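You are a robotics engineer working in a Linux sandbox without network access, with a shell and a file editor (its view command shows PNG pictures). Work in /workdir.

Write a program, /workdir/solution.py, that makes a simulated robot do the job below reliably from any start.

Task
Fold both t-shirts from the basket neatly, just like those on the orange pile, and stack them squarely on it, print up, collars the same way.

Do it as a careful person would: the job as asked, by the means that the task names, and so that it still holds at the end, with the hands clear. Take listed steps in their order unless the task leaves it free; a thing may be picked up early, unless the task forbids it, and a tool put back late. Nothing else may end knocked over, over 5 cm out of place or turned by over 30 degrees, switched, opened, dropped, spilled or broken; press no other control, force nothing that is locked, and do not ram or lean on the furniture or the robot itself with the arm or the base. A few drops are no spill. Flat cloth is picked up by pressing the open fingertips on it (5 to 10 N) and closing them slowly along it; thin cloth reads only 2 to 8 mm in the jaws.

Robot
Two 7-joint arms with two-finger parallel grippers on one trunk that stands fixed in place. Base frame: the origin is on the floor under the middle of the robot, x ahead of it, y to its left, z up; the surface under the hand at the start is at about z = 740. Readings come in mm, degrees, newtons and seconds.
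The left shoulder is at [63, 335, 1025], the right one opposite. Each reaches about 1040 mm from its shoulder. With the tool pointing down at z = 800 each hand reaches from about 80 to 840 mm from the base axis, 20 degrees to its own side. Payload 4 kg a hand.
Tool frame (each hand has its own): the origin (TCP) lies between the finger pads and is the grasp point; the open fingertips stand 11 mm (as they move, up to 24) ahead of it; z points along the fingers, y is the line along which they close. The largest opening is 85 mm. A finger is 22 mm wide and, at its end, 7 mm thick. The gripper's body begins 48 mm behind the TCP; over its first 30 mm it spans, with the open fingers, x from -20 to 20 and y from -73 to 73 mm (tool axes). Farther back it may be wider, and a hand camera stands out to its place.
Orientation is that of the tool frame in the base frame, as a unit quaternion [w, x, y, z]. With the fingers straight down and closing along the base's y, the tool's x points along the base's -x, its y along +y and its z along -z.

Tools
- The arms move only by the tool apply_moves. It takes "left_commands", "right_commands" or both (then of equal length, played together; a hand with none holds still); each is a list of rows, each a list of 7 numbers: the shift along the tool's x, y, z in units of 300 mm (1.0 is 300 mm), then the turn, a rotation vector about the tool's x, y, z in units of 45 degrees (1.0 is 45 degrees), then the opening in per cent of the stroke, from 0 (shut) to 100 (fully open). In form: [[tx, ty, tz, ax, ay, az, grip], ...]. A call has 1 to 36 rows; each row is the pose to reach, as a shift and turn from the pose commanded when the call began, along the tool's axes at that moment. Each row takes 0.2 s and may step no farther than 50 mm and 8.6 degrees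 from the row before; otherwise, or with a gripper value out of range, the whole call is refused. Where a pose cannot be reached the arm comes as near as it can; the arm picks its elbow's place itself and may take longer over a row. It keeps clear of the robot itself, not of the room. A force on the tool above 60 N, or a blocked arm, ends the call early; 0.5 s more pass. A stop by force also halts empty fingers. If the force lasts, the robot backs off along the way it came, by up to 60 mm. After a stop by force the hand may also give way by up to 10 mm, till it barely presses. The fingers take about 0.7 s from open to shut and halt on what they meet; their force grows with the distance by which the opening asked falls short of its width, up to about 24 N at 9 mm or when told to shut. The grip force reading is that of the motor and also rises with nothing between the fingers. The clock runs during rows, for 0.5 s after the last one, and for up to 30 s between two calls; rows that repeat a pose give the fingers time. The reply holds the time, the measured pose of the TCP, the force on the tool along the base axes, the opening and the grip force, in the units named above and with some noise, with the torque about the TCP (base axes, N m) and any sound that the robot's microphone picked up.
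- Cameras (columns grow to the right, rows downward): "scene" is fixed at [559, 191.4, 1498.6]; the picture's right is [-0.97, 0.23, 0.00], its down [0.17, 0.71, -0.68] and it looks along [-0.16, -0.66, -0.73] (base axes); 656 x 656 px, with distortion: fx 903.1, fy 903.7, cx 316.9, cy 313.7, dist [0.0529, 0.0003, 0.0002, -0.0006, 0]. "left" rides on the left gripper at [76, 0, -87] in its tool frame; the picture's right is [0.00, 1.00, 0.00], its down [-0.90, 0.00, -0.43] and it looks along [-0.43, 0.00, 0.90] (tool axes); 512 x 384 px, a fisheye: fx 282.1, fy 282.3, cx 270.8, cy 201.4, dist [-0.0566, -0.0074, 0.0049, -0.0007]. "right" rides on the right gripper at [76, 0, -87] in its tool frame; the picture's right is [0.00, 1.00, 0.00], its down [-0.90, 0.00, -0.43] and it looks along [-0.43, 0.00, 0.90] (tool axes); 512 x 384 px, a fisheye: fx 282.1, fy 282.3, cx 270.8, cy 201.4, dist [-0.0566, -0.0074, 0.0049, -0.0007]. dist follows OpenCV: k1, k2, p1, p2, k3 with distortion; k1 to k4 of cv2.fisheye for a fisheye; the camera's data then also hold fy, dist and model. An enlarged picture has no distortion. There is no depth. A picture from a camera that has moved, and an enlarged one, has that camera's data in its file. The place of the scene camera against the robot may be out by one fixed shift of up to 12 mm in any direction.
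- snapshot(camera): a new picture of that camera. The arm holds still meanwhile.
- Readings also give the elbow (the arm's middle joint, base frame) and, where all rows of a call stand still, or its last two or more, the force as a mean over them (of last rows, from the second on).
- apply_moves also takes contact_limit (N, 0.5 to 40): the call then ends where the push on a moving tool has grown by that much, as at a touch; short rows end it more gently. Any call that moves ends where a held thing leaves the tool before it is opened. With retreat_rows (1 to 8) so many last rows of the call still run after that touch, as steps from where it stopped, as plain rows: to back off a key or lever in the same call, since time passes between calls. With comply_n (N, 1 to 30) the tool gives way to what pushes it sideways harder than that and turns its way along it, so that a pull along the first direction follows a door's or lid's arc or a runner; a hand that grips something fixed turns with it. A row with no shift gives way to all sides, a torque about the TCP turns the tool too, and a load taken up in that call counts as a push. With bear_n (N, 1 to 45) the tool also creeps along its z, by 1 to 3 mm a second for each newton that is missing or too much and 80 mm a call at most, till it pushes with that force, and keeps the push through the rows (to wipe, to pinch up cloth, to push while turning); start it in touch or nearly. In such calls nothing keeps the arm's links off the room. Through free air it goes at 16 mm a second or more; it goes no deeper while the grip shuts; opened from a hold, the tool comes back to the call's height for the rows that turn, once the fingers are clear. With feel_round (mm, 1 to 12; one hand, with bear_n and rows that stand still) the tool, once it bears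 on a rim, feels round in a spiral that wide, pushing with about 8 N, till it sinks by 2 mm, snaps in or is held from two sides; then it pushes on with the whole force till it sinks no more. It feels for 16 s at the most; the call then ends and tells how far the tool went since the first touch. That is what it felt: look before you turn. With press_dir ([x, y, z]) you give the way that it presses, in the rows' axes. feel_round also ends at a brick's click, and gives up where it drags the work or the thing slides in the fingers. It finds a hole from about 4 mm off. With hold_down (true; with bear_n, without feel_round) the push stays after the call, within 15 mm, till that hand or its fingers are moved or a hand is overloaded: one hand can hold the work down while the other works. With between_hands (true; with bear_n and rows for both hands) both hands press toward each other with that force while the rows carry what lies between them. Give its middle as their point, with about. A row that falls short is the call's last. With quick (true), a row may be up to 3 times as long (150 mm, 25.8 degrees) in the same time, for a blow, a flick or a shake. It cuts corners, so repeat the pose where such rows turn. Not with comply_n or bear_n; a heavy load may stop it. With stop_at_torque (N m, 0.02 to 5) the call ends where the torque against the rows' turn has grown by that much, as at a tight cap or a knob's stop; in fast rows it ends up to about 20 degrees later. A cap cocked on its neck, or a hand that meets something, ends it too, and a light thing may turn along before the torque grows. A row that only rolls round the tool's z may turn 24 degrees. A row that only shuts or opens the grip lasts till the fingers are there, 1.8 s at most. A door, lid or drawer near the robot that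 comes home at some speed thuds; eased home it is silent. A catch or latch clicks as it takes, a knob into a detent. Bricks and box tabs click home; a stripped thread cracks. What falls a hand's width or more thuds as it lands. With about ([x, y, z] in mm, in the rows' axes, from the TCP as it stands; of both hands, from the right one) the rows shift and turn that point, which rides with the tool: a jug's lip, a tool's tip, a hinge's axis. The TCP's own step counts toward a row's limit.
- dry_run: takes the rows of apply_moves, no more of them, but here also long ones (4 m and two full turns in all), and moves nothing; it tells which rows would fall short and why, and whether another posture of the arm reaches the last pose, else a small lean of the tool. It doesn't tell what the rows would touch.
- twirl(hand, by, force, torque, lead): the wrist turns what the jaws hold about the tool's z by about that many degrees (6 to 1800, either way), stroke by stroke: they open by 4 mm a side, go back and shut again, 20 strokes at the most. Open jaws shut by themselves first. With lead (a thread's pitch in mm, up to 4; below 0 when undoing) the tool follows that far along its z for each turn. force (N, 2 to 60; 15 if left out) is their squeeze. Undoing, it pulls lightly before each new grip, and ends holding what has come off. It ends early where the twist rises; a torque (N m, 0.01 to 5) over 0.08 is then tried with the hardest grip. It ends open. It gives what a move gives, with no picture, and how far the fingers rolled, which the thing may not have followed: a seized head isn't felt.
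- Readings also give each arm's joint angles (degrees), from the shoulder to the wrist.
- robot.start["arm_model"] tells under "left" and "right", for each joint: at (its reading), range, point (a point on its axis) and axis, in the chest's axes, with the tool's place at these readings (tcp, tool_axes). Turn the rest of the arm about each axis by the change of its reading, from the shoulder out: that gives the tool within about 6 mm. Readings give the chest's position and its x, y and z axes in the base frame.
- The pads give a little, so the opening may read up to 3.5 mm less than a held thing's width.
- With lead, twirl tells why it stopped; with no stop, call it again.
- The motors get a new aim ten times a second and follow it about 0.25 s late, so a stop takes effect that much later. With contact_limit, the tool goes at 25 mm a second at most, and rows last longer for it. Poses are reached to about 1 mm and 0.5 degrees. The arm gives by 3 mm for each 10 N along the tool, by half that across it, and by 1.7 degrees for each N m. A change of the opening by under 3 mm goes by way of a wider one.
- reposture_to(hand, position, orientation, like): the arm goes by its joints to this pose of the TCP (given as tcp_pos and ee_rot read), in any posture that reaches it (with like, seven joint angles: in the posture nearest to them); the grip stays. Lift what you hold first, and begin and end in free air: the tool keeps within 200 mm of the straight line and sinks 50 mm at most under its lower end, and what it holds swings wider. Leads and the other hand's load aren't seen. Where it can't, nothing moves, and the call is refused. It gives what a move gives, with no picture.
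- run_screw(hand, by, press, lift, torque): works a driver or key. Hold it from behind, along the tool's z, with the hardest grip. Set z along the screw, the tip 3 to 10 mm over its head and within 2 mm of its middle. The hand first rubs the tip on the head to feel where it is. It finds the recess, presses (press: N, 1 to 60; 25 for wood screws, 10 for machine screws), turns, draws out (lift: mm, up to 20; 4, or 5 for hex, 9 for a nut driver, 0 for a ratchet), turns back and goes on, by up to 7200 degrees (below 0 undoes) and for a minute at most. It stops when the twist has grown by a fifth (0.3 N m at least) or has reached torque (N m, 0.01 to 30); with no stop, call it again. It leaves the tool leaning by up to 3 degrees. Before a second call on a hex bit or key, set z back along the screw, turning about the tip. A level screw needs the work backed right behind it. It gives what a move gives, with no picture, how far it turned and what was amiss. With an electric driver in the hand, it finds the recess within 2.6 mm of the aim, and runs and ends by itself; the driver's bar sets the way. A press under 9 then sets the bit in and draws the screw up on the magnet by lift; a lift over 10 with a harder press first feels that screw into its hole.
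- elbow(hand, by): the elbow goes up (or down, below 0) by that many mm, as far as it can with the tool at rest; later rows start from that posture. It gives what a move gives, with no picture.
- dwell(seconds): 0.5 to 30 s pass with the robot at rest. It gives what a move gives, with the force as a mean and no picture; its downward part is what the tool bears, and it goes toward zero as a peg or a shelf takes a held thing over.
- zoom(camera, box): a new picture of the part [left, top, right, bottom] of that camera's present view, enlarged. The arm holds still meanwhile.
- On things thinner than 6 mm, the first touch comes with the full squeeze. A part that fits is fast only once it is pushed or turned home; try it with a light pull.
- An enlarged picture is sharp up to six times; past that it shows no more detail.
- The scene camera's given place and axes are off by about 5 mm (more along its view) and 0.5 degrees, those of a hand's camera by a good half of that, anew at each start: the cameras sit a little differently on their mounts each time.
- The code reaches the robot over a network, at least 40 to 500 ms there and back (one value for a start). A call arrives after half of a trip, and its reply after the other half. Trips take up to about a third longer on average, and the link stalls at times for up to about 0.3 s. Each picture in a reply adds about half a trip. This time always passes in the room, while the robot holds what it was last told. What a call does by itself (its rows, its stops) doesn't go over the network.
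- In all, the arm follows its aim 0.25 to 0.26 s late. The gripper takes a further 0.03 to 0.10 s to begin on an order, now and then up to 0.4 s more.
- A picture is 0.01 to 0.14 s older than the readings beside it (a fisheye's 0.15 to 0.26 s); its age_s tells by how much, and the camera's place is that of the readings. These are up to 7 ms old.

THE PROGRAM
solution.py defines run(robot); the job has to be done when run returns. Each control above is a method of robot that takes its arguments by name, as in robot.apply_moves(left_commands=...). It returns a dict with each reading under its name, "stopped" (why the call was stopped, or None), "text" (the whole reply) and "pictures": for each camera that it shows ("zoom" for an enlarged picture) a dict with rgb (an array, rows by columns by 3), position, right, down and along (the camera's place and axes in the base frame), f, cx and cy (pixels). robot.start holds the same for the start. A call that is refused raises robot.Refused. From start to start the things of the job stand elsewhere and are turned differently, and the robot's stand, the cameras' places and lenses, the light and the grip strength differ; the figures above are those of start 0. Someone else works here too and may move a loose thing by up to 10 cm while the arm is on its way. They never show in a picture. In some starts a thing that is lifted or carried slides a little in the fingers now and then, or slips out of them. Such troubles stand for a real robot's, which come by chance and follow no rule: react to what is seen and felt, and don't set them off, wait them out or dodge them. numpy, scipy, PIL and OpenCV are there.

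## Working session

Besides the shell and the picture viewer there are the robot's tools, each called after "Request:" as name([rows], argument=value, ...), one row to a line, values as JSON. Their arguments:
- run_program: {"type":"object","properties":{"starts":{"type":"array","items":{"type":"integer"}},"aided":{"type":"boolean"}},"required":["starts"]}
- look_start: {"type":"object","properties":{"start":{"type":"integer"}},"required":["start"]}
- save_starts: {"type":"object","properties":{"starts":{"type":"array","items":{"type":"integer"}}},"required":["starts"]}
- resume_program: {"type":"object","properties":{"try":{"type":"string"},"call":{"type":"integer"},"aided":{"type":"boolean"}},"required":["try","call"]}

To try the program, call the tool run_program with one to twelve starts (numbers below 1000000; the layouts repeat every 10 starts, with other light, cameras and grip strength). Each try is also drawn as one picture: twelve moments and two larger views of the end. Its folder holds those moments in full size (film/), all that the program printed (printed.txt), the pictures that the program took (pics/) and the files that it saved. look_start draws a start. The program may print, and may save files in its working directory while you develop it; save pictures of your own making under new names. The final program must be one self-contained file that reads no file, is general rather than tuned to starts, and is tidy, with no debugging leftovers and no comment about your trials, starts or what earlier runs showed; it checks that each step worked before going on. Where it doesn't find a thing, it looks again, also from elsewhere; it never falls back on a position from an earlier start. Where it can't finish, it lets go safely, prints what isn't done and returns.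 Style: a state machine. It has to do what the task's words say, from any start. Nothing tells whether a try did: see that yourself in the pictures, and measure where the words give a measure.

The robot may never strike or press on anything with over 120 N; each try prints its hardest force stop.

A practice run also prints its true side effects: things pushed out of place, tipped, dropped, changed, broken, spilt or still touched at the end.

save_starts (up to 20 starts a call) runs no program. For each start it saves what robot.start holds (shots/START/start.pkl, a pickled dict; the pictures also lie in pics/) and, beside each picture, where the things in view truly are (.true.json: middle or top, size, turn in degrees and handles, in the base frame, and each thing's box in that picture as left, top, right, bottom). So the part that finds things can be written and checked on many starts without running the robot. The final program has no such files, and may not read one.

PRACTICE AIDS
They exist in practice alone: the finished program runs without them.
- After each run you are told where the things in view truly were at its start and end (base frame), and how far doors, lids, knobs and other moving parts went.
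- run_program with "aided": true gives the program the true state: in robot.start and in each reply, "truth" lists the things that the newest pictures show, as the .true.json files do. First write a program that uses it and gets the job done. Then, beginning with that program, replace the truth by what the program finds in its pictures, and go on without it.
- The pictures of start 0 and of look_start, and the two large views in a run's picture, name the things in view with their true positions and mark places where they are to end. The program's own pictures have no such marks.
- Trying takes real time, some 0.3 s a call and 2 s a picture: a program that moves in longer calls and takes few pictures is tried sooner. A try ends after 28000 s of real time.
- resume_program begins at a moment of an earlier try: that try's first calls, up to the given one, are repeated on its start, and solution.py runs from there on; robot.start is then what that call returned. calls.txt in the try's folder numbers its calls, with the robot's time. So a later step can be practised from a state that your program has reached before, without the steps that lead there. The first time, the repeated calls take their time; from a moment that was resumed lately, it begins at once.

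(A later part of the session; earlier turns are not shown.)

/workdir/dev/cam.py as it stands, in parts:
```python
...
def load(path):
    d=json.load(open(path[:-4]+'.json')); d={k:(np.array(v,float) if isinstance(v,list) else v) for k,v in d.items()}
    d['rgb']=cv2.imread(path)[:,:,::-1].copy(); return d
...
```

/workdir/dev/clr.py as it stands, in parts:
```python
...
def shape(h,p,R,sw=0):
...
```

```bash
cd /workdir && ls runs; ls runs/016_start0 runs/016_start0/pics; cat dev/t1.py; cat dev/cam.py dev/mont.py dev/ov.py
```

```text
002_start1
003_start0
004_start0
004_start5
005_start5
006_start5
007_start5
008_start5
009_start5
010_start5
011_start5
012_start5
013_start5
014_start5
015_start5
016_start0
016_start1
016_start10
016_start11
016_start2
016_start3
016_start4
016_start5
016_start6
016_start7
016_start8
016_start9
runs/016_start0:
calls.txt
film
film.png
pics
printed.txt
solution.py
truth.json

runs/016_start0/pics:
000_left.json
000_left.png
000_right.json
000_right.png
000_scene.json
000_scene.png
006_left.json
006_left.png
007_zoom.json
007_zoom.png
008_right.json
008_right.png
009_zoom.json
009_zoom.png
011_right.json
011_right.png
012_zoom.json
012_zoom.png
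013_zoom.json
013_zoom.png
import sys,glob,json,time; sys.path[:0]=['/workdir','/workdir/dev']
import solution as S; from solution import *
from cam import load
S.log=lambda *a: print(*a,end=' ')
for s in range(12):
    p=load(sorted(glob.glob(f'/workdir/runs/016_start{s}/pics/*_right.png'))[-1]); q=load(sorted(glob.glob(f'/workdir/runs/016_start{s}/pics/*_left.png'))[-1])
    t=time.time(); R=Room(); R.see_basket(p); S.log=lambda *a:0; ok=R.see_pile(q);S.log=lambda *a: print(*a,end=' '); R.see_edge(p); print(R.pile, R.pile.local(R.logo),R.edge-R.basket.origin[0],round(time.time()-t,1))
for f in ['004_start5/pics/042','007_start5/pics/058','006_start5/pics/062','015_start5/pics/081','010_start5/pics/079','006_start5/pics/073']:
    p=load(f'/workdir/runs/{f}_zoom.png'); R.basket=Frame(np.array([456,-479.]),0); R.pile=Frame(np.array([411,220.]),20)
    t=time.time(); v=View(p,746); h=R.hidden(p,v); si=Sighting(v,v.cloths(~h)[0],h); l=si.best_lie(); print(l,si.agreement(l),si.shows_shoulders(l),si.print_up(l),si.region.area/SHIRT.area,round(time.time()-t,1))
import numpy as np, cv2, json
def load(path):
    d=json.load(open(path[:-4]+'.json')); d={k:(np.array(v,float) if isinstance(v,list) else v) for k,v in d.items()}
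    d['rgb']=cv2.imread(path)[:,:,::-1].copy(); return d
def project(pic, pts):
    d = np.asarray(pts, float) - pic["position"]
    x, y, z = d @ pic["right"], d @ pic["down"], d @ pic["along"]
    k = pic.get("dist")
    if pic.get("model") == "fisheye":
        r = np.hypot(x, y) + 1e-9
        t = np.arctan2(r, z)
        s = t * (1 + k[0] * t**2 + k[1] * t**4 + k[2] * t**6 + k[3] * t**8) / r
        ok = t < 1.08
    else:
        s = 1 / np.maximum(z, 1e-3)
        ok = z > 1
        if k is not None:
            r2 = (x * x + y * y) * s * s
            s = s * (1 + k[0] * r2 + k[1] * r2**2)
    return np.stack([pic["cx"] + pic["f"] * x * s, pic["cy"] + pic.get("fy", pic["f"]) * y * s], -1), ok
def ortho(pic,z=740,res=2.,X=(100,1200),Y=(-700,700)):
    xs=np.arange(X[0],X[1],res); ys=np.arange(Y[0],Y[1],res)
    P=np.stack([*np.meshgrid(xs,ys,indexing='ij'),np.full((len(xs),len(ys)),float(z))],-1)
    uv,ok=project(pic,P); uv[~ok]=-9
    im=cv2.remap(pic['rgb'][:,:,::-1].copy(),uv[...,0].astype('f4'),uv[...,1].astype('f4'),cv2.INTER_LINEAR)
    for x in range(X[0],X[1],100):
        for y in range(Y[0],Y[1],100):
            cv2.circle(im,(int((y-Y[0])/res),int((x-X[0])/res)),1,(0,0,255),-1)
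        cv2.putText(im,str(x),(0,int((x-X[0])/res)+4),0,.35,(0,255,255))
    for y in range(Y[0],Y[1],100): cv2.putText(im,str(y),(int((y-Y[0])/res)-12,10),0,.35,(0,255,255))
    return im
#!/usr/bin/env python3
"""mont.py out cols height files..."""
import sys,cv2,numpy as np,os
out,cols,H=sys.argv[1],int(sys.argv[2]),int(sys.argv[3])
ims=[]
for f in sys.argv[4:]:
    a=cv2.imread(f)
    if a is None: continue
    a=cv2.resize(a,(int(a.shape[1]*H/a.shape[0]),H),interpolation=cv2.INTER_AREA)
    parts=f.split('/')
    lab=(parts[1].split('_')[-1]+' ' if parts[0]=='runs' else '')+os.path.basename(f)[:-4]
    cv2.putText(a,lab,(3,14),0,.45,(0,0,0),3);cv2.putText(a,lab,(3,14),0,.45,(0,255,255),1)
    ims.append(a)
rows=[np.hstack(ims[i:i+cols]) for i in range(0,len(ims),cols)]
W=max(r.shape[1] for r in rows)
cv2.imwrite(out,np.vstack([np.pad(r,((0,0),(0,W-r.shape[1]),(0,0))) for r in rows]))
#!/usr/bin/env python3
"""ov.py x0 x1 y0 y1 res cols files"""
import sys; sys.path.insert(0,'/workdir/dev')
from cam import *
x0,x1,y0,y1=map(int,sys.argv[1:5]); res=float(sys.argv[5]); cols=int(sys.argv[6])
ims=[ortho(load(f),748,res,(x0,x1),(y0,y1)) for f in sys.argv[7:]]
while len(ims)%cols: ims.append(ims[0]*0)
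cv2.imwrite('/workdir/view/a.png',np.vstack([np.hstack(ims[i:i+cols]) for i in range(0,len(ims),cols)]))
```

```bash
cd /workdir && cat dev/lib.py; for i in 1 2 3 4 5 6 7; do echo "## e$i"; cat dev/e$i.py; done
```

```text
import time
import numpy as np
import cv2
from scipy.spatial.transform import Rotation as Rot

HANDS = ("left", "right")
TIP = 24.0
UP = np.array([0, 0, 1.0])

def rot(axis, deg):
    return Rot.from_euler(axis, deg, degrees=True).as_matrix()

def tool(heading=0.0, pitch=0.0, roll=0.0):
    return rot("z", heading) @ rot("y", -pitch) @ rot("z", roll) @ np.diag([1.0, -1.0, -1.0])

def quat(R):
    x, y, z, w = Rot.from_matrix(R).as_quat()
    return [float(w), float(x), float(y), float(z)]

def short(w):
    return 56.8 - np.sqrt(57**2 - (w / 2 - 5.1)**2)

class Arms:
    """poses are of the shut fingertips; grips in mm"""
    def __init__(self, robot):
        self.robot = robot
        self.last = robot.start
        self.aim = {}
        self.T0 = time.time()
        for h in HANDS:
            o = robot.start[h + "_opening"]
            self.aim[h] = (*self.measured(h), 0.0 if o < 25 else min(o, 85.0))

    def measured(self, h):
        w, x, y, z = self.last[h + "_ee_rot"]
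        R = Rot.from_quat([x, y, z, w]).as_matrix()
        return np.array(self.last[h + "_tcp_pos"], float) + TIP * R[:, 2], R

    def play(self, paths, **kw):
        n = max(len(p) for p in paths.values())
        for a in range(0, n, 36):
            args = {}
            for h, path in paths.items():
                p0, R0, _ = self.aim[h]
                rows = [[*(R0.T @ (p - TIP * R[:, 2] - p0 + TIP * R0[:, 2]) / 300), *(Rot.from_matrix(R0.T @ R).as_rotvec(degrees=True) / 45), min(100, g / .85)] for p, R, g in path[a:a + 36]]
                args[h + "_commands"] = np.array(rows).tolist()
            t = time.time(); t0 = self.last["time_s"]
            self.last = r = self.robot.apply_moves(**args, **kw)
            msg = ""
            for h, path in paths.items():
                p, R, g = path[a:a + 36][-1]
                pm, Rm = self.measured(h)
                F = np.array(r[h + "_ft_force"])
                msg += " | %s tip %s err %s o %.1f F %s" % (h[0], pm.round(1).tolist(), (pm - p).round(1).tolist(), r[h + "_opening"], F.tolist())
                if np.linalg.norm(F) > 3:
                    pm = pm - .15 * F - .15 * Rm[:, 2] * (F @ Rm[:, 2])
                rv = Rot.from_matrix(R.T @ Rm).as_rotvec()
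                chunk = [self.aim[h]] + path[a:a + 36]
                slow = np.linalg.norm(chunk[-1][0] - chunk[-2][0]) < 15 and np.abs(chunk[-1][1] - chunk[-2][1]).max() < .03
                lost = r["stopped"] or "bear_n" in kw or "short by" in r["text"] or np.linalg.norm(pm - p) > 20
                k = kr = 1.0 if lost else .6 if slow and np.linalg.norm(F) < 3 else 0.0
                self.aim[h] = (p + k * (pm - p), R @ Rot.from_rotvec(kr * rv).as_matrix(), g)
            print("%d rows %.1fs/%.0f" % (len(rows), r["time_s"] - t0, time.time() - t), r["stopped"] or "", msg, *[l for l in r["text"].split("\n") if not l.startswith(("left_", "right_", "chest", "time_s")) and "allow a turn" not in l])
            if r["stopped"]:
                break
        return self.last

    def go(self, *ways, step=40.0, turn=8.0, **kw):
        hands = [h for h in HANDS if any(h in w for w in ways)]
        cur = {h: self.aim[h] for h in hands}
        paths = {h: [] for h in hands}
        for w in ways:
            n, seg = w.get("rows", 1), {}
            for h in hands:
                p0, R0, g0 = cur[h]
                p, R, g = w.get(h, cur[h])
                cur[h] = p, R, g = (p0 if p is None else np.array(p, float), R0 if R is None else R, g0 if g is None else g)
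                rv = Rot.from_matrix(R0.T @ R).as_rotvec()
                seg[h] = (p0, R0, g0, rv)
                n = max(n, int(np.ceil(np.linalg.norm(p - p0) / step)), int(np.ceil(np.degrees(np.linalg.norm(rv)) / turn)))
            for h, (p0, R0, g0, rv) in seg.items():
                p, R, g = cur[h]
                paths[h] += [(p0 + (p - p0) * k / n, R0 @ Rot.from_rotvec(rv * k / n).as_matrix(), g0 + (g - g0) * k / n) for k in range(1, n + 1)]
        return self.play(paths, **kw)

    def fly(self, *ways):
        return self.go(*ways, step=90, turn=18, quick=True)

    def pinch(self, force=7, z=742, rows=5, **g):
        self.fly({h: ([*xy, 830], R, w) for h, (xy, R, w) in g.items()}, {h: ([*xy, 790], R, w) for h, (xy, R, w) in g.items()}, dict(rows=1))
        r = self.go({h: (np.array([*xy, z + 8]), R, w) for h, (xy, R, w) in g.items()}, {h: (np.array([*xy, z]) + short(w) * R[:, 2], R, w) for h, (xy, R, w) in g.items()} | dict(rows=2))
        zz = {h: z + .3 * (r[h + "_ft_force"][2] - force) for h in g}
        self.go({h: (np.array([*xy, zz[h]]) + short(w) * R[:, 2], R, w) for h, (xy, R, w) in g.items()},
                {h: ([*xy, zz[h]], R, 0) for h, (xy, R, w) in g.items()} | dict(rows=rows),
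                {h: ([*xy, zz[h] + 3], R, 0) for h, (xy, R, w) in g.items()} | dict(rows=2),
                {h: ([*xy, zz[h] + 12], R, 0) for h, (xy, R, w) in g.items()})

    def arc(self, h, to, height, zend=757, R=None, n=10):
        p0 = self.aim[h][0]; R0 = self.aim[h][1]
        rv = np.zeros(3) if R is None else Rot.from_matrix(R0.T @ R).as_rotvec()
        return [{h: ([*(p0[:2] + (np.array(to) - p0[:2]) * (1 - np.cos(t)) / 2), p0[2] + (zend - p0[2]) * t / np.pi + height * np.sin(t)], R0 @ Rot.from_rotvec(rv * t / np.pi).as_matrix(), 0)} for t in np.linspace(0, np.pi, n + 1)[1:]]

    def look(self, x=480, y=-100, tag=None):
        self.fly(dict(left=([x, y + 130, 1130], tool(0, 18), 85), right=([x, y - 130, 1130], tool(0, 18), 85)))
        r = self.robot.zoom(camera="right", box=[20, 0, 340, 290])
        print("joints", self.last["left_joint angles"], self.last["right_joint angles"])
        return self.truth(r)

    def truth(self, r=None):
        t = max([t for t in (r or self.last)["truth"] if t["name"] == "orange t-shirt"], key=lambda t: t["centre"][1])
        print("TRUTH", t["own_corners"], t["neck"], t["lies_open"], t["top_z"], t["corners"], "real", round(time.time() - self.T0))
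        return np.array(t["own_corners"] + [t["neck"]])


SH = dict(left=np.array([60., 330, 1025]), right=np.array([60., -330, 1025]))
UPPER, FORE, HAND = 421.0, 314.4, 333.5

def arm_shape(h, p, R):
    w = np.asarray(p, float) - HAND * R[:, 2]
    d = w - SH[h]; D = np.linalg.norm(d); d = d / D
    a = (D * D + UPPER**2 - FORE**2) / (2 * D)
    up = UP - d * d[2]; up /= np.linalg.norm(up)
    e = SH[h] + a * d + np.sqrt(max(UPPER**2 - a * a, 0)) * up
    f = (w - e) / np.linalg.norm(w - e)
    return e, w, D, np.degrees(np.arccos(np.clip(f @ R[:, 2], -1, 1)))

def lean(h, p, R):
    d = np.asarray(p, float) - SH[h]
    ax = np.cross(d, UP); ax /= np.linalg.norm(ax)
    for t in range(0, 100):
        R2 = Rot.from_rotvec(ax * t, degrees=True).as_matrix() @ R
        e, w, D, b = arm_shape(h, p, R2)
        if D < 705 and b < 106:
            return R2
    raise ValueError(p)

def posture(A, h, p, R):
    e, w, D, b = arm_shape(h, p, R)
    s = -1 if h == "left" else 1
    d = w - SH[h]; hd = np.degrees(np.arctan2(d[1], d[0]))
    M = rot("z", hd)
    u = M.T @ (e - SH[h]); f = M.T @ (w - e)
    q2 = np.degrees(np.arctan2(u[0], u[2])); q24 = np.degrees(np.arctan2(f[0], f[2])) % 360
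    a5, q6, a7 = Rot.from_matrix((M @ rot("y", q24)).T @ R @ rot("z", 180)).as_euler("ZYZ", degrees=True)
    like = [s * hd, q2, 0, q24 - q2, -s * a5, q6, -s * a7]
    t = time.time(); t0 = A.last["time_s"]
    A.last = r = A.robot.reposture_to(hand=h, position=(np.array(p) - TIP * R[:, 2]).tolist(), orientation=quat(R), like=[float(v) for v in like])
    print("posture", h, np.round(like, 1), r[h + "_joint angles"], "%.1f/%.0f" % (r["time_s"] - t0, time.time() - t), (A.measured(h)[0] - p).round(1), r["stopped"])
    A.aim[h] = (np.array(p, float), R, A.aim[h][2])

def pinch2(A, force=7, z=742, rows=2, **g):
    for h, (xy, R, w) in g.items():
        posture(A, h, [*xy, 850], R)
    A.go({h: ([*xy, 780], R, w) for h, (xy, R, w) in g.items()}, dict(rows=1))
    r = A.go({h: (np.array([*xy, z + 8]), R, w) for h, (xy, R, w) in g.items()}, {h: (np.array([*xy, z]) + short(w) * R[:, 2], R, w) for h, (xy, R, w) in g.items()} | dict(rows=2))
    zz = {h: z + .3 * (r[h + "_ft_force"][2] - force) for h in g}
    A.go({h: (np.array([*xy, zz[h]]) + short(w) * R[:, 2], R, w) for h, (xy, R, w) in g.items()},
            {h: ([*xy, zz[h]], R, 0) for h, (xy, R, w) in g.items()} | dict(rows=rows),
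            {h: ([*xy, zz[h] + 12], R, 0) for h, (xy, R, w) in g.items()})


def pinch3(A, force=6, z=742, rows=6, w=40, **g):
    """g: hand=(xy of the inner finger, R, outward direction); the inner finger stays put"""
    def at(h, o, zz):
        xy, R, out = g[h]
        c = R[:, 1] * np.sign(R[:2, 1] @ np.array(out))
        p = np.array([*xy, zz]) + short(o) * R[:, 2] + c * o / 2 * [1, 1, 0]
        p[2] += abs(c[2]) * (o / 2 + 7) + abs(R[2, 0]) * 9
        return (p, R, o)
    for h, (xy, R, out) in g.items():
        posture(A, h, at(h, w, 850)[0], R); A.go({h: at(h, w, 770)})
    A.go({h: at(h, w, 765) for h in g})
    r = A.go({h: at(h, w, z + 8) for h in g}, {h: at(h, w, z) for h in g} | dict(rows=2))
    zz = {h: z + .3 * (r[h + "_ft_force"][2] - force) for h in g}
    A.go(*[{h: at(h, o, zz[h]) for h in g} for o in np.linspace(w, 0, rows + 1)], {h: at(h, 0, zz[h] + 3) for h in g}, {h: at(h, 0, zz[h] + 10) for h in g})

def both_ways(a, b):
    return [x | y for x, y in zip(a, b)]

def let_go(A, hands, back=22):
    P = {h: A.aim[h] for h in hands}
    def d(R):
        v = -R[:, 2].copy(); v[2] *= .5
        return v / np.linalg.norm(v)
    A.go({h: (p + 2 * d(R), R, 20) for h, (p, R, g) in P.items()}, {h: (p + 6 * d(R), R, 20) for h, (p, R, g) in P.items()}, {h: (p + back * d(R), R, 20) for h, (p, R, g) in P.items()}, {h: (p + back * d(R) + 80 * UP, R, 20) for h, (p, R, g) in P.items()})

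def look2(A, x=480, y=-90):
    for h in sorted(HANDS, key=lambda h: -abs(A.aim[h][0][1] - SH[h][1])):
        posture(A, h, [x, y + (200 if h == "left" else -130), 1130], tool(0, 18))
    A.go(dict(left=(None, None, 85), right=(None, None, 85)))
    return A.truth(A.robot.zoom(camera="right", box=[20, 0, 340, 290]))


def close_look(A, h, x, y, hd=0, z=1010):
    posture(A, h, [x, y, z], lean(h, [x, y, z], tool(hd, 12)))
    A.go({h: (None, None, 85)})
    return A.truth(A.robot.zoom(camera=h, box=[130, 0, 410, 280]))

def scoop(A, pitch=58, w=56, depth=28, z=741.5, **g):
    """g: hand=(edge point, heading)"""
    def at(h, o, s, zz):
        xy, hd = g[h]
        R = tool(hd, pitch, 90 if h == "left" else -90)
        n = R[:, 1] * np.sign(R[2, 1]); f = rot("z", hd)[:, 0]
        return (np.array([*xy, zz]) + s * f + n * (o / 2 + 7) + short(o) * R[:, 2], R, o)
    for h in g:
        posture(A, h, *at(h, w, -25, 810)[:2])
    A.go({h: at(h, w, -25, 760) for h in g}, dict(rows=1))
    r = A.go({h: at(h, w, -22, z) for h in g} | dict(rows=2))
    zz = {h: z + .15 * (r[h + "_ft_force"][2] - 2) for h in g}
    A.go({h: at(h, w, depth, zz[h]) for h in g} | dict(rows=5))
    A.robot.snapshot(camera="left")
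    A.go(*[{h: at(h, o, depth, zz[h] + 1) for h in g} for o in np.linspace(w, 0, 7)[1:]], {h: at(h, 0, depth, zz[h] + 3) for h in g}, {h: at(h, 0, depth, zz[h] + 10) for h in g})
    A.robot.snapshot(camera="left")

## e1
def run(robot):
    import os
    print(os.getcwd())
    A = Arms(robot)
    r = A.go(left=([560, 0, 1250], down(0, 15), 100), right=([400, -450, 1100], down(), 100))
    print(r["text"])
    A.snap("left")
    t=time.time()
    r = robot.zoom(camera="left", box=[100, 20, 420, 260]); print(r["text"], time.time()-t, r["pictures"]["zoom"]["rgb"].shape)
    A.go(left=([500, 100, 1200], down(0, -30), 100))
    A.snap("left")
    A.go(left=([430, 256, 950], down(24, 15), 100))
    A.snap("left")
    r = robot.zoom(camera="left", box=[130, 20, 410, 300]); print(r["text"], r["pictures"]["zoom"]["rgb"].shape)
    A.go(left=([450, 300, 1100], down(0), 100), right=([470, 0, 880], down(114, -25), 100))
    A.snap("right")
    r = robot.zoom(camera="right", box=[130, 60, 410, 270]); print(r["text"])
    A.go(right=([620, -460, 950], down(0, 15), 100))
    A.snap("right")
    r = robot.zoom(camera="right", box=[130, 20, 410, 300])
    A.go(right=([575, -460, 850], down(0), 60))
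    r = A.go(right=([575, -460, 775], down(0), 60), kw=dict(contact_limit=6)); print(r["text"])
    r = A.go(right=(None, None, 0), hold=2); print(r["text"])
    r = A.go(right=([575, -440, 1200], None, 0)); print(r["text"]); print(r.get("truth"))
    A.snap("scene")
    A.go(right=([575, -150, 1250], None, 0), left=([500, 250, 1050], down(-80, -60), 100))
    A.snap("left")
    r = robot.zoom(camera="left", box=[130, 20, 410, 300]); print(r.get("truth"))
## e2
def run(robot):
    import os
    S = int(os.getcwd().split("start")[-1].split("_")[0])
    A = Arms(robot)
    T0 = time.time()
    idx = 0 if S == 0 else 1
    tr = robot.start["truth"]
    shirts = [t for t in tr if t["name"] == "orange t-shirt"]
    other = np.array(shirts[1 - idx]["centre"]); c = np.array(shirts[idx]["centre"])
    def T(r=None):
        ts = [t for t in (r or A.last)["truth"] if t["name"] == "orange t-shirt"]
        t = max(ts, key=lambda t: np.linalg.norm(np.array(t["centre"]) - other))
        print("TRUTH", t["own_corners"], t["neck"], t["lies_open"], t["top_z"], "real", round(time.time() - T0), time.ctime())
        return np.array(t["own_corners"])
    def look(h, zoom=None):
        r = robot.snapshot(camera=h)
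        if zoom: robot.zoom(camera=h, box=zoom)
        return r
    Q = dict(step=100, turn=20, kw=dict(quick=True))
    A.go(left=([420, 200, 1050], tool(0, 0, -90), 100), right=([450, -400, 1000], tool(0, 0, -90), 100), **Q)
    A.go(left=([420, 150, 1000], tool(-55, 75), 100), right=([c[0], c[1], 840], tool(), 60), **Q)
    print(A.last["text"])
    A.go(right=([c[0], c[1], 790], tool(), 60), step=25)
    A.go(right=(None, None, 0))
    A.go(right=([c[0] + 30, c[1] + 60, 1100], tool(0, 20), 0))
    A.go(right=([600, -100, 1300], tool(20, 60), 0))
    k = T(look("left", [130, 20, 410, 300]))
    hold, free = "right", "left"
    for rep in range(2):
        sg = 1 if free == "left" else -1
        i = k[:, 2].argmin(); tip = k[i]
        d = A.pos(hold) - tip; L = np.linalg.norm(d)
        g = tip + d / L * 22
        print("hang", L, i)
        R = tool(-55 if free == "left" else 40, 65)
        A.go(**{free: (g - R[:, 2] * 70, R, 100)})
        look(free)
        A.go(**{free: (g + R[:, 2] * 8, R, 100)}, step=30)
        A.go(**{free: (None, None, 0)})
        look(free)
        if rep == 0:
            A.go(left=([560, 0, 1200], tool(-45, 70), 0), right=([600, -200, 1200], tool(20, 40), 0))
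            A.go(right=(None, None, 100))
            A.go(left=([600, -80, 1470], tool(-35, 80), 0), right=([380, -290, 1100], tool(40, 75), 100))
            hold, free = free, hold
            k = T(look("right", [130, 20, 410, 300]))
    W = L - 22 - 10
    yc = -60
    A.go(left=([480, yc + W / 2 - 40, 1250], tool(-25, 55), 0), right=([480, yc - W / 2 + 40, 1150], tool(25, 55), 0))
    A.go(left=([400, yc + W / 2, 1200], tool(-25, 40), 0), right=([400, yc - W / 2, 1200], tool(25, 40), 0))
    T(look("scene"))
    A.go(left=([400, yc + W / 2, 1080], tool(-25, 30), 0), right=([400, yc - W / 2, 1080], tool(25, 30), 0))
    A.go(left=([780, yc + W / 2, 775], tool(-25, 30), 0), right=([780, yc - W / 2, 775], tool(25, 30), 0))
    A.go(left=(None, None, 60), right=(None, None, 60))
    A.go(left=([740, yc + W / 2 + 20, 900], None, 60), right=([740, yc - W / 2 - 20, 900], None, 60))
    A.go(left=([500, 90, 1200], tool(0, 18), 100), right=([500, -200, 1200], tool(0, 18), 100), **Q)
    look("left"); T(look("right", [60, 0, 360, 260]))
    for _ in range(4):
        t = time.time(); robot.dwell(seconds=1); print("dwell", time.time() - t)
## e3
def run(robot):
    A = Arms(robot)
    A.pinch(left=((716, 128), tool(-45, 0, -90), 45), right=((537, -55), tool(-45, 0, 90), 45))
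    A.go(dict(left=([716, 128, 830], None, 0), right=([537, -55, 830], None, 0)), step=30)
    robot.snapshot(camera="right"); robot.snapshot(camera="scene")
    yc, hw = -88, 128
    def both(x, z, pitch, g=0, dw=0):
        return dict(left=([x, yc + hw + dw, z], tool(0, pitch, -90), g), right=([x, yc - hw - dw, z], tool(0, pitch, 90), g))
    A.go(both(700, 1170, 35), both(830, 1160, 48))
    A.truth(robot.snapshot(camera="scene"))
    A.go(both(770, 1080, 42), both(480, 800, 35), both(440, 760, 35))
    A.go(both(440, 752, 35, 25) | dict(rows=2), both(410, 760, 35, 25) | dict(rows=2), both(390, 840, 35, 25))
    A.look()
## e4
def run(robot):
    A = Arms(robot)
    def rel(h, xy, d):
        return [{h: (None, None, 22), "rows": 2}, dict(rows=1), {h: ([xy[0], xy[1] + d, 780], None, 22)}, {h: ([xy[0], xy[1] + d, 850], None, 22)}]
    A.pinch(left=((510, 98), tool(0, 5), 40), right=((520, -288), tool(0, 5), 40))
    A.go(*A.arc("right", (520, -92), 70), *rel("right", (520, -92), 10), dict(right=([520, -260, 900], None, None)))
    A.go(*A.arc("left", (510, -102), 70), *rel("left", (510, -102), -10))
    A.look()
    A.pinch(left=((780, 56), tool(0, 22), 40), right=((788, -240), tool(0, 22), 40))
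    A.go(*A.arc("right", (788, -132), 35, n=6), *rel("right", (788, -132), 8), dict(right=([740, -260, 900], None, None)))
    A.go(*A.arc("left", (780, -52), 35, n=6), *rel("left", (780, -52), -8))
    A.look()
## e5
def run(robot):
    import os
    N = int(os.getcwd().split("/")[-1][:3]); print(N, time.ctime())
    A = Arms(robot)
    a, b, hw = [((790, 160), (510, -155), 212), ((752, 143), (520, -107), 172)][N % 2]
    pinch2(A, right=(b, tool(-45, 0, 90), 40), left=(a, tool(45, 20, -180) if 0 else tool(30, 18), 40))
    yc = -88
    def both(x, z, pitch, g=0, dw=0):
        pl, pr = [x, yc + hw + dw, z], [x, yc - hw - dw, z]
        return dict(left=(pl, lean("left", pl, tool(0, pitch, 80)), g), right=(pr, lean("right", pr, tool(0, pitch, 90)), g))
    A.go(dict(left=([*a, 830], None, 0), right=([*b, 830], None, 0)), both(700, 1150, 0), both(830, 1130, 0))
    A.truth(); print(A.last["left_joint angles"], A.last["right_joint angles"])
    x = 440 + (hw - 128) * .6
    A.go(both(770, 1050, 20), both(x + 40, 795, 25), both(x, 756, 30))
    A.go(both(x - 3, 752, 30, 22), both(x - 25, 762, 30, 22) | dict(rows=2), both(x - 30, 840, 20, 22))
    print(A.last["left_joint angles"], A.last["right_joint angles"])
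    A.look()
## e6
def run(robot):
    A = Arms(robot)
    yc = -81
    posture(A, "right", [700, -400, 950], tool(0, 20))
    pinch3(A, left=((522, yc - 192), tool(0, 22), (0, -1)), right=((783, yc - 130), rot("x", 8) @ tool(0, 30), (0, -1)))
    robot.snapshot(camera="scene")
    A.go(*both_ways(A.arc("right", (783, yc - 48), 32, 756, rot("x", -10) @ tool(0, 28)), A.arc("left", (522, yc + 14), 75, 756, rot("x", -45) @ tool(0, 15))))
    robot.snapshot(camera="scene")
    let_go(A, HANDS)
    look2(A)
    posture(A, "left", [700, 300, 950], tool(0, 20))
    pinch3(A, right=((525, yc + 192), tool(0, 10), (0, 1)), left=((783, yc + 135), tool(0, 20), (0, 1)))
    A.go(*both_ways(A.arc("left", (783, yc + 43), 34, 756, rot("x", 10) @ tool(0, 32)), A.arc("right", (525, yc - 14), 75, 762, rot("x", 45) @ tool(0, 10))))
    robot.snapshot(camera="scene")
    let_go(A, HANDS)
    look2(A)
## e7
def run(robot):
    A = Arms(robot)
    yc = -81
    posture(A, "right", [700, -400, 950], tool(0, 20))
    pinch3(A, w=36, left=((545, yc - 176), tool(0, 22), (0, -1)), right=((773, yc - 128), rot("x", 8) @ tool(0, 30), (0, -1)))
    A.go(*both_ways(A.arc("right", (773, yc - 50), 32, 756, rot("x", -10) @ tool(0, 28)), A.arc("left", (545, yc - 2), 75, 756, rot("x", -45) @ tool(0, 15))))
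    let_go(A, HANDS)
    posture(A, "left", [600, 300, 950], tool(0, 20))
    pinch3(A, w=36, right=((545, yc + 180), tool(0, 10), (0, 1)), left=((783, yc + 135), tool(0, 20), (0, 1)))
    A.go(*both_ways(A.arc("left", (783, yc + 43), 34, 756, rot("x", 10) @ tool(0, 32)), A.arc("right", (545, yc - 2), 75, 762, rot("x", 45) @ tool(0, 10))))
    let_go(A, HANDS)
    look2(A)
    posture(A, "right", [450, -350, 1000], tool(0, 0))
    pinch3(A, w=50, left=((440, yc), tool(0, 0, -90), (-1, 0)))
    A.go(*A.arc("left", (776, yc), 120, 764, tool(-25, 30, -65), n=16))
    let_go(A, ["left"])
    look2(A)
    posture(A, "right", [450, -350, 1000], tool(0, 0))
    pinch3(A, w=56, left=((636, yc), tool(0, 6, -90), (-1, 0)))
    a = np.array([np.cos(.35), np.sin(.35), 0]); c = np.array([407, 216, 782.])
    A.go(dict(left=([720, yc, 900], tool(-20, 25, -70), 0)), dict(left=([720, 0, 1020], tool(-20, 25, -70), 0)), dict(left=(c + 125 * a + 215 * UP, tool(20, 0, -90), 0)), dict(rows=2))
    A.truth(robot.snapshot(camera="scene"))
    A.go(dict(left=(c + 105 * a + 185 * UP, None, 0)), dict(left=(c + 10 * a + 125 * UP, None, 0)), dict(left=(c - 60 * a + 50 * UP, None, 0)), dict(left=(c - 78 * a + 16 * UP, None, 0)), step=30)
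    let_go(A, ["left"])
    posture(A, "left", [330, 190, 1020], tool(20, 10))
    A.go(dict(left=(None, None, 85)))
    A.truth(robot.zoom(camera="left", box=[130, 0, 410, 280]))
    robot.snapshot(camera="scene")
```

View /workdir/start0/pics/000_scene.png

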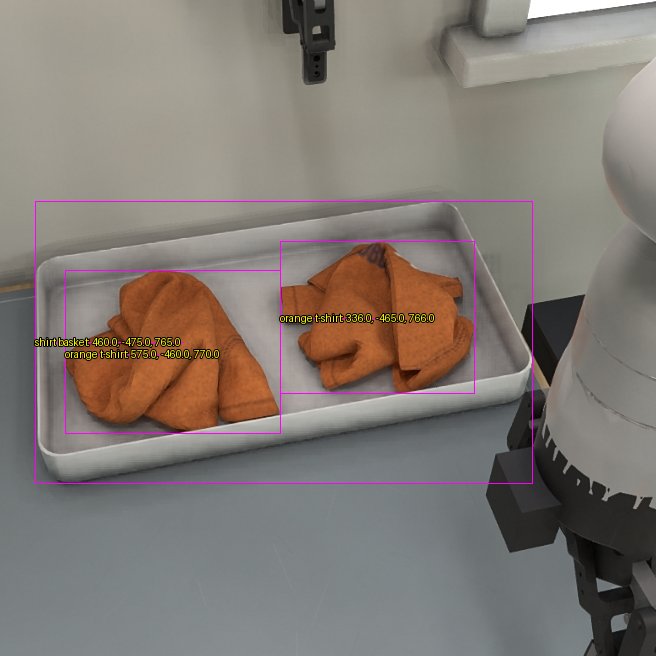

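```bash
cd /workdir && python3 dev/ov.py 100 1100 -700 600 2.6 3 runs/016_start0/pics/011_right.png runs/016_start2/pics/011_right.png runs/016_start7/pics/011_right.png runs/016_start3/pics/009_zoom.png runs/004_start5/pics/042_zoom.png runs/007_start5/pics/058_zoom.png; python3 - <<'E'
import json,glob
for s in range(10):
    t=json.load(open(f'/workdir/shots/{s}/pics/000_scene.true.json')) if glob.glob(f'/workdir/shots/{s}/pics/000_scene.true.json') else None
    if t is None: print(glob.glob(f'/workdir/shots/{s}/*/*')); continue
    t=t if isinstance(t,list) else t.get('things',t)
    b=[x for x in t if 'basket' in x['name']][0]
    print(s,b.get('centre'),b.get('turn'),b.get('turn_deg'))
    for x in t:
        if x['name']=='orange t-shirt': print('   ',[[round(p[0]-b['centre'][0]),round(p[1]-b['centre'][1]),p[2]] for p in x['own_corners']+[x['neck']]])
E
```

```text
0 [460.0, -475.0, 765.0] None None
    [[97, 23, 745.0], [131, -36, 745.0], [152, -73, 749.0], [50, 89, 745.0], [114, -100, 745.0]]
    [[-72, 16, 749.0], [-91, 8, 746.0], [-161, 68, 745.0], [-40, -70, 745.0], [-173, -34, 746.0]]
1 [605.0, -424.0, 765.0] None None
    [[97, 22, 745.0], [131, -36, 745.0], [152, -73, 749.0], [49, 88, 745.0], [114, -101, 745.0]]
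    [[-73, 15, 749.0], [-92, 7, 746.0], [-162, 67, 745.0], [-41, -70, 745.0], [-173, -35, 746.0]]
2 [618.0, -322.0, 765.0] None None
    [[97, 25, 745.0], [132, -33, 745.0], [154, -69, 749.0], [47, 90, 745.0], [116, -97, 745.0]]
    [[-73, 14, 749.0], [-92, 6, 746.0], [-163, 64, 745.0], [-39, -70, 745.0], [-172, -38, 746.0]]
3 [519.0, -426.0, 765.0] None None
    [[97, 23, 745.0], [131, -35, 745.0], [153, -72, 749.0], [49, 89, 745.0], [115, -100, 745.0]]
    [[-73, 15, 749.0], [-92, 7, 746.0], [-162, 66, 745.0], [-40, -70, 745.0], [-173, -36, 746.0]]
4 [561.0, -373.0, 765.0] None None
    [[97, 24, 745.0], [132, -34, 745.0], [154, -70, 749.0], [48, 89, 745.0], [116, -98, 745.0]]
    [[-72, 14, 749.0], [-91, 6, 746.0], [-162, 64, 745.0], [-39, -71, 745.0], [-172, -37, 746.0]]
5 [456.0, -479.0, 765.0] None None
    [[97, 24, 745.0], [131, -35, 745.0], [153, -71, 749.0], [49, 89, 745.0], [115, -99, 745.0]]
    [[-73, 15, 749.0], [-92, 7, 746.0], [-162, 66, 745.0], [-40, -70, 745.0], [-172, -36, 746.0]]
6 [517.0, -425.0, 765.0] None None
    [[97, 22, 745.0], [131, -36, 745.0], [152, -73, 749.0], [49, 88, 745.0], [114, -100, 745.0]]
    [[-73, 15, 749.0], [-92, 7, 746.0], [-162, 66, 745.0], [-40, -70, 745.0], [-173, -35, 746.0]]
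7 [462.0, -368.0, 765.0] None None
    [[96, 23, 745.0], [131, -35, 745.0], [153, -71, 749.0], [48, 89, 745.0], [115, -99, 745.0]]
    [[-73, 14, 749.0], [-92, 6, 746.0], [-162, 65, 745.0], [-40, -71, 745.0], [-173, -37, 746.0]]
8 [612.0, -424.0, 765.0] None None
    [[96, 25, 745.0], [131, -33, 745.0], [153, -69, 749.0], [47, 90, 745.0], [116, -97, 745.0]]
    [[-73, 14, 749.0], [-92, 6, 746.0], [-163, 64, 745.0], [-39, -70, 745.0], [-172, -38, 746.0]]
9 [614.0, -323.0, 765.0] None None
    [[97, 24, 745.0], [132, -34, 745.0], [153, -70, 749.0], [48, 89, 745.0], [116, -98, 745.0]]
    [[-73, 14, 749.0], [-92, 6, 746.0], [-162, 64, 745.0], [-39, -71, 745.0], [-172, -38, 746.0]]Traceback (most recent call last):
  File "/workdir/dev/ov.py", line 6, in <module>
    ims=[ortho(load(f),748,res,(x0,x1),(y0,y1)) for f in sys.argv[7:]]
               ~~~~^^^
  File "/workdir/dev/cam.py", line 3, in load
    d=json.load(open(path[:-4]+'.json')); d={k:(np.array(v,float) if isinstance(v,list) else v) for k,v in d.items()}
                ~~~~^^^^^^^^^^^^^^^^^^^
FileNotFoundError: [Errno 2] No such file or directory: 'runs/016_start2/pics/011_right.json'
```

View /workdir/view/a.png

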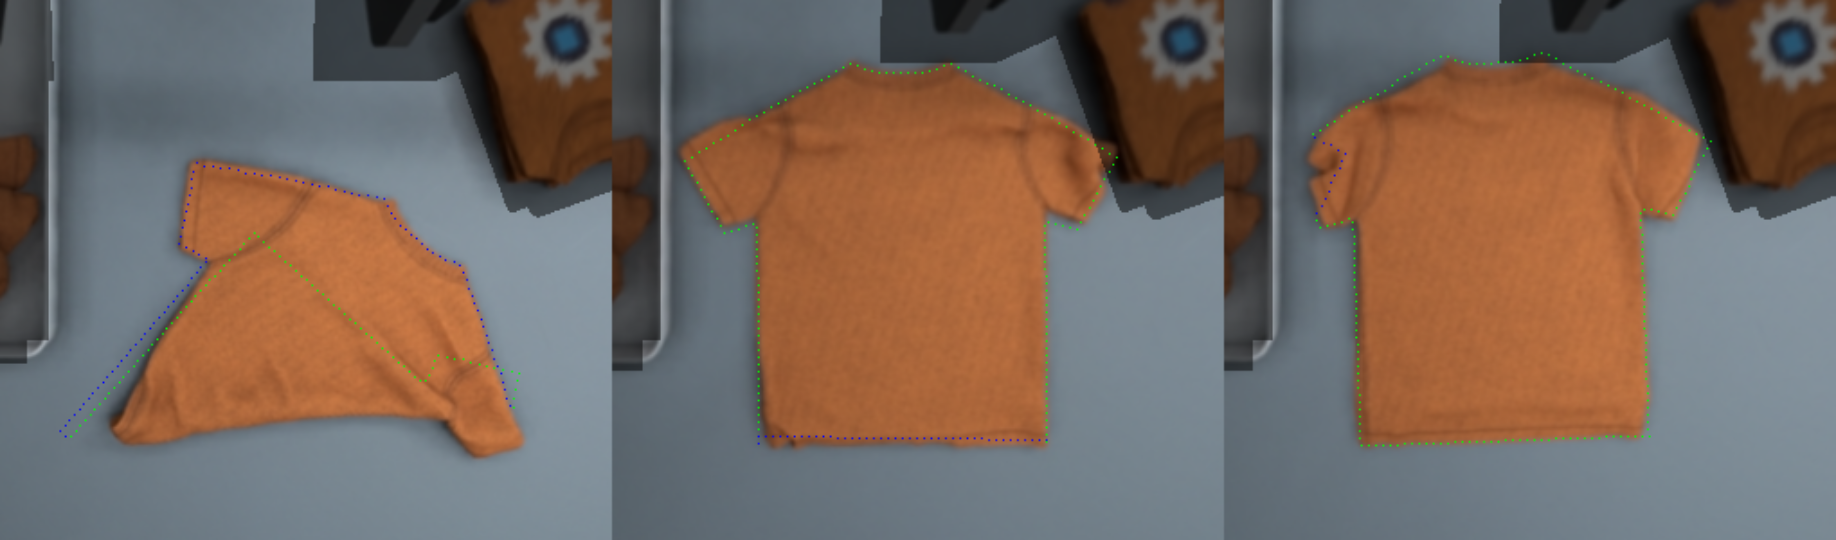

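```bash
cd /workdir && python3 dev/ov.py 100 1100 -700 600 2.6 3 $(for s in 0 2 7; do ls runs/016_start$s/pics/*_right.png | tail -1; done) && python3 dev/mont.py view/b.png 2 560 $(ls runs/016_start3/pics/*_zoom.png | sed -n 2p) $(ls runs/016_start2/pics/*_zoom.png | sed -n 2p) && python3 -c "
import cv2,numpy as np
a=cv2.imread('view/a.png');b=cv2.imread('view/b.png');b=cv2.resize(b,(a.shape[1],b.shape[0]*a.shape[1]//b.shape[1]));cv2.imwrite('view/a.png',np.vstack([a,b]))"
```

```text
(no output)
```

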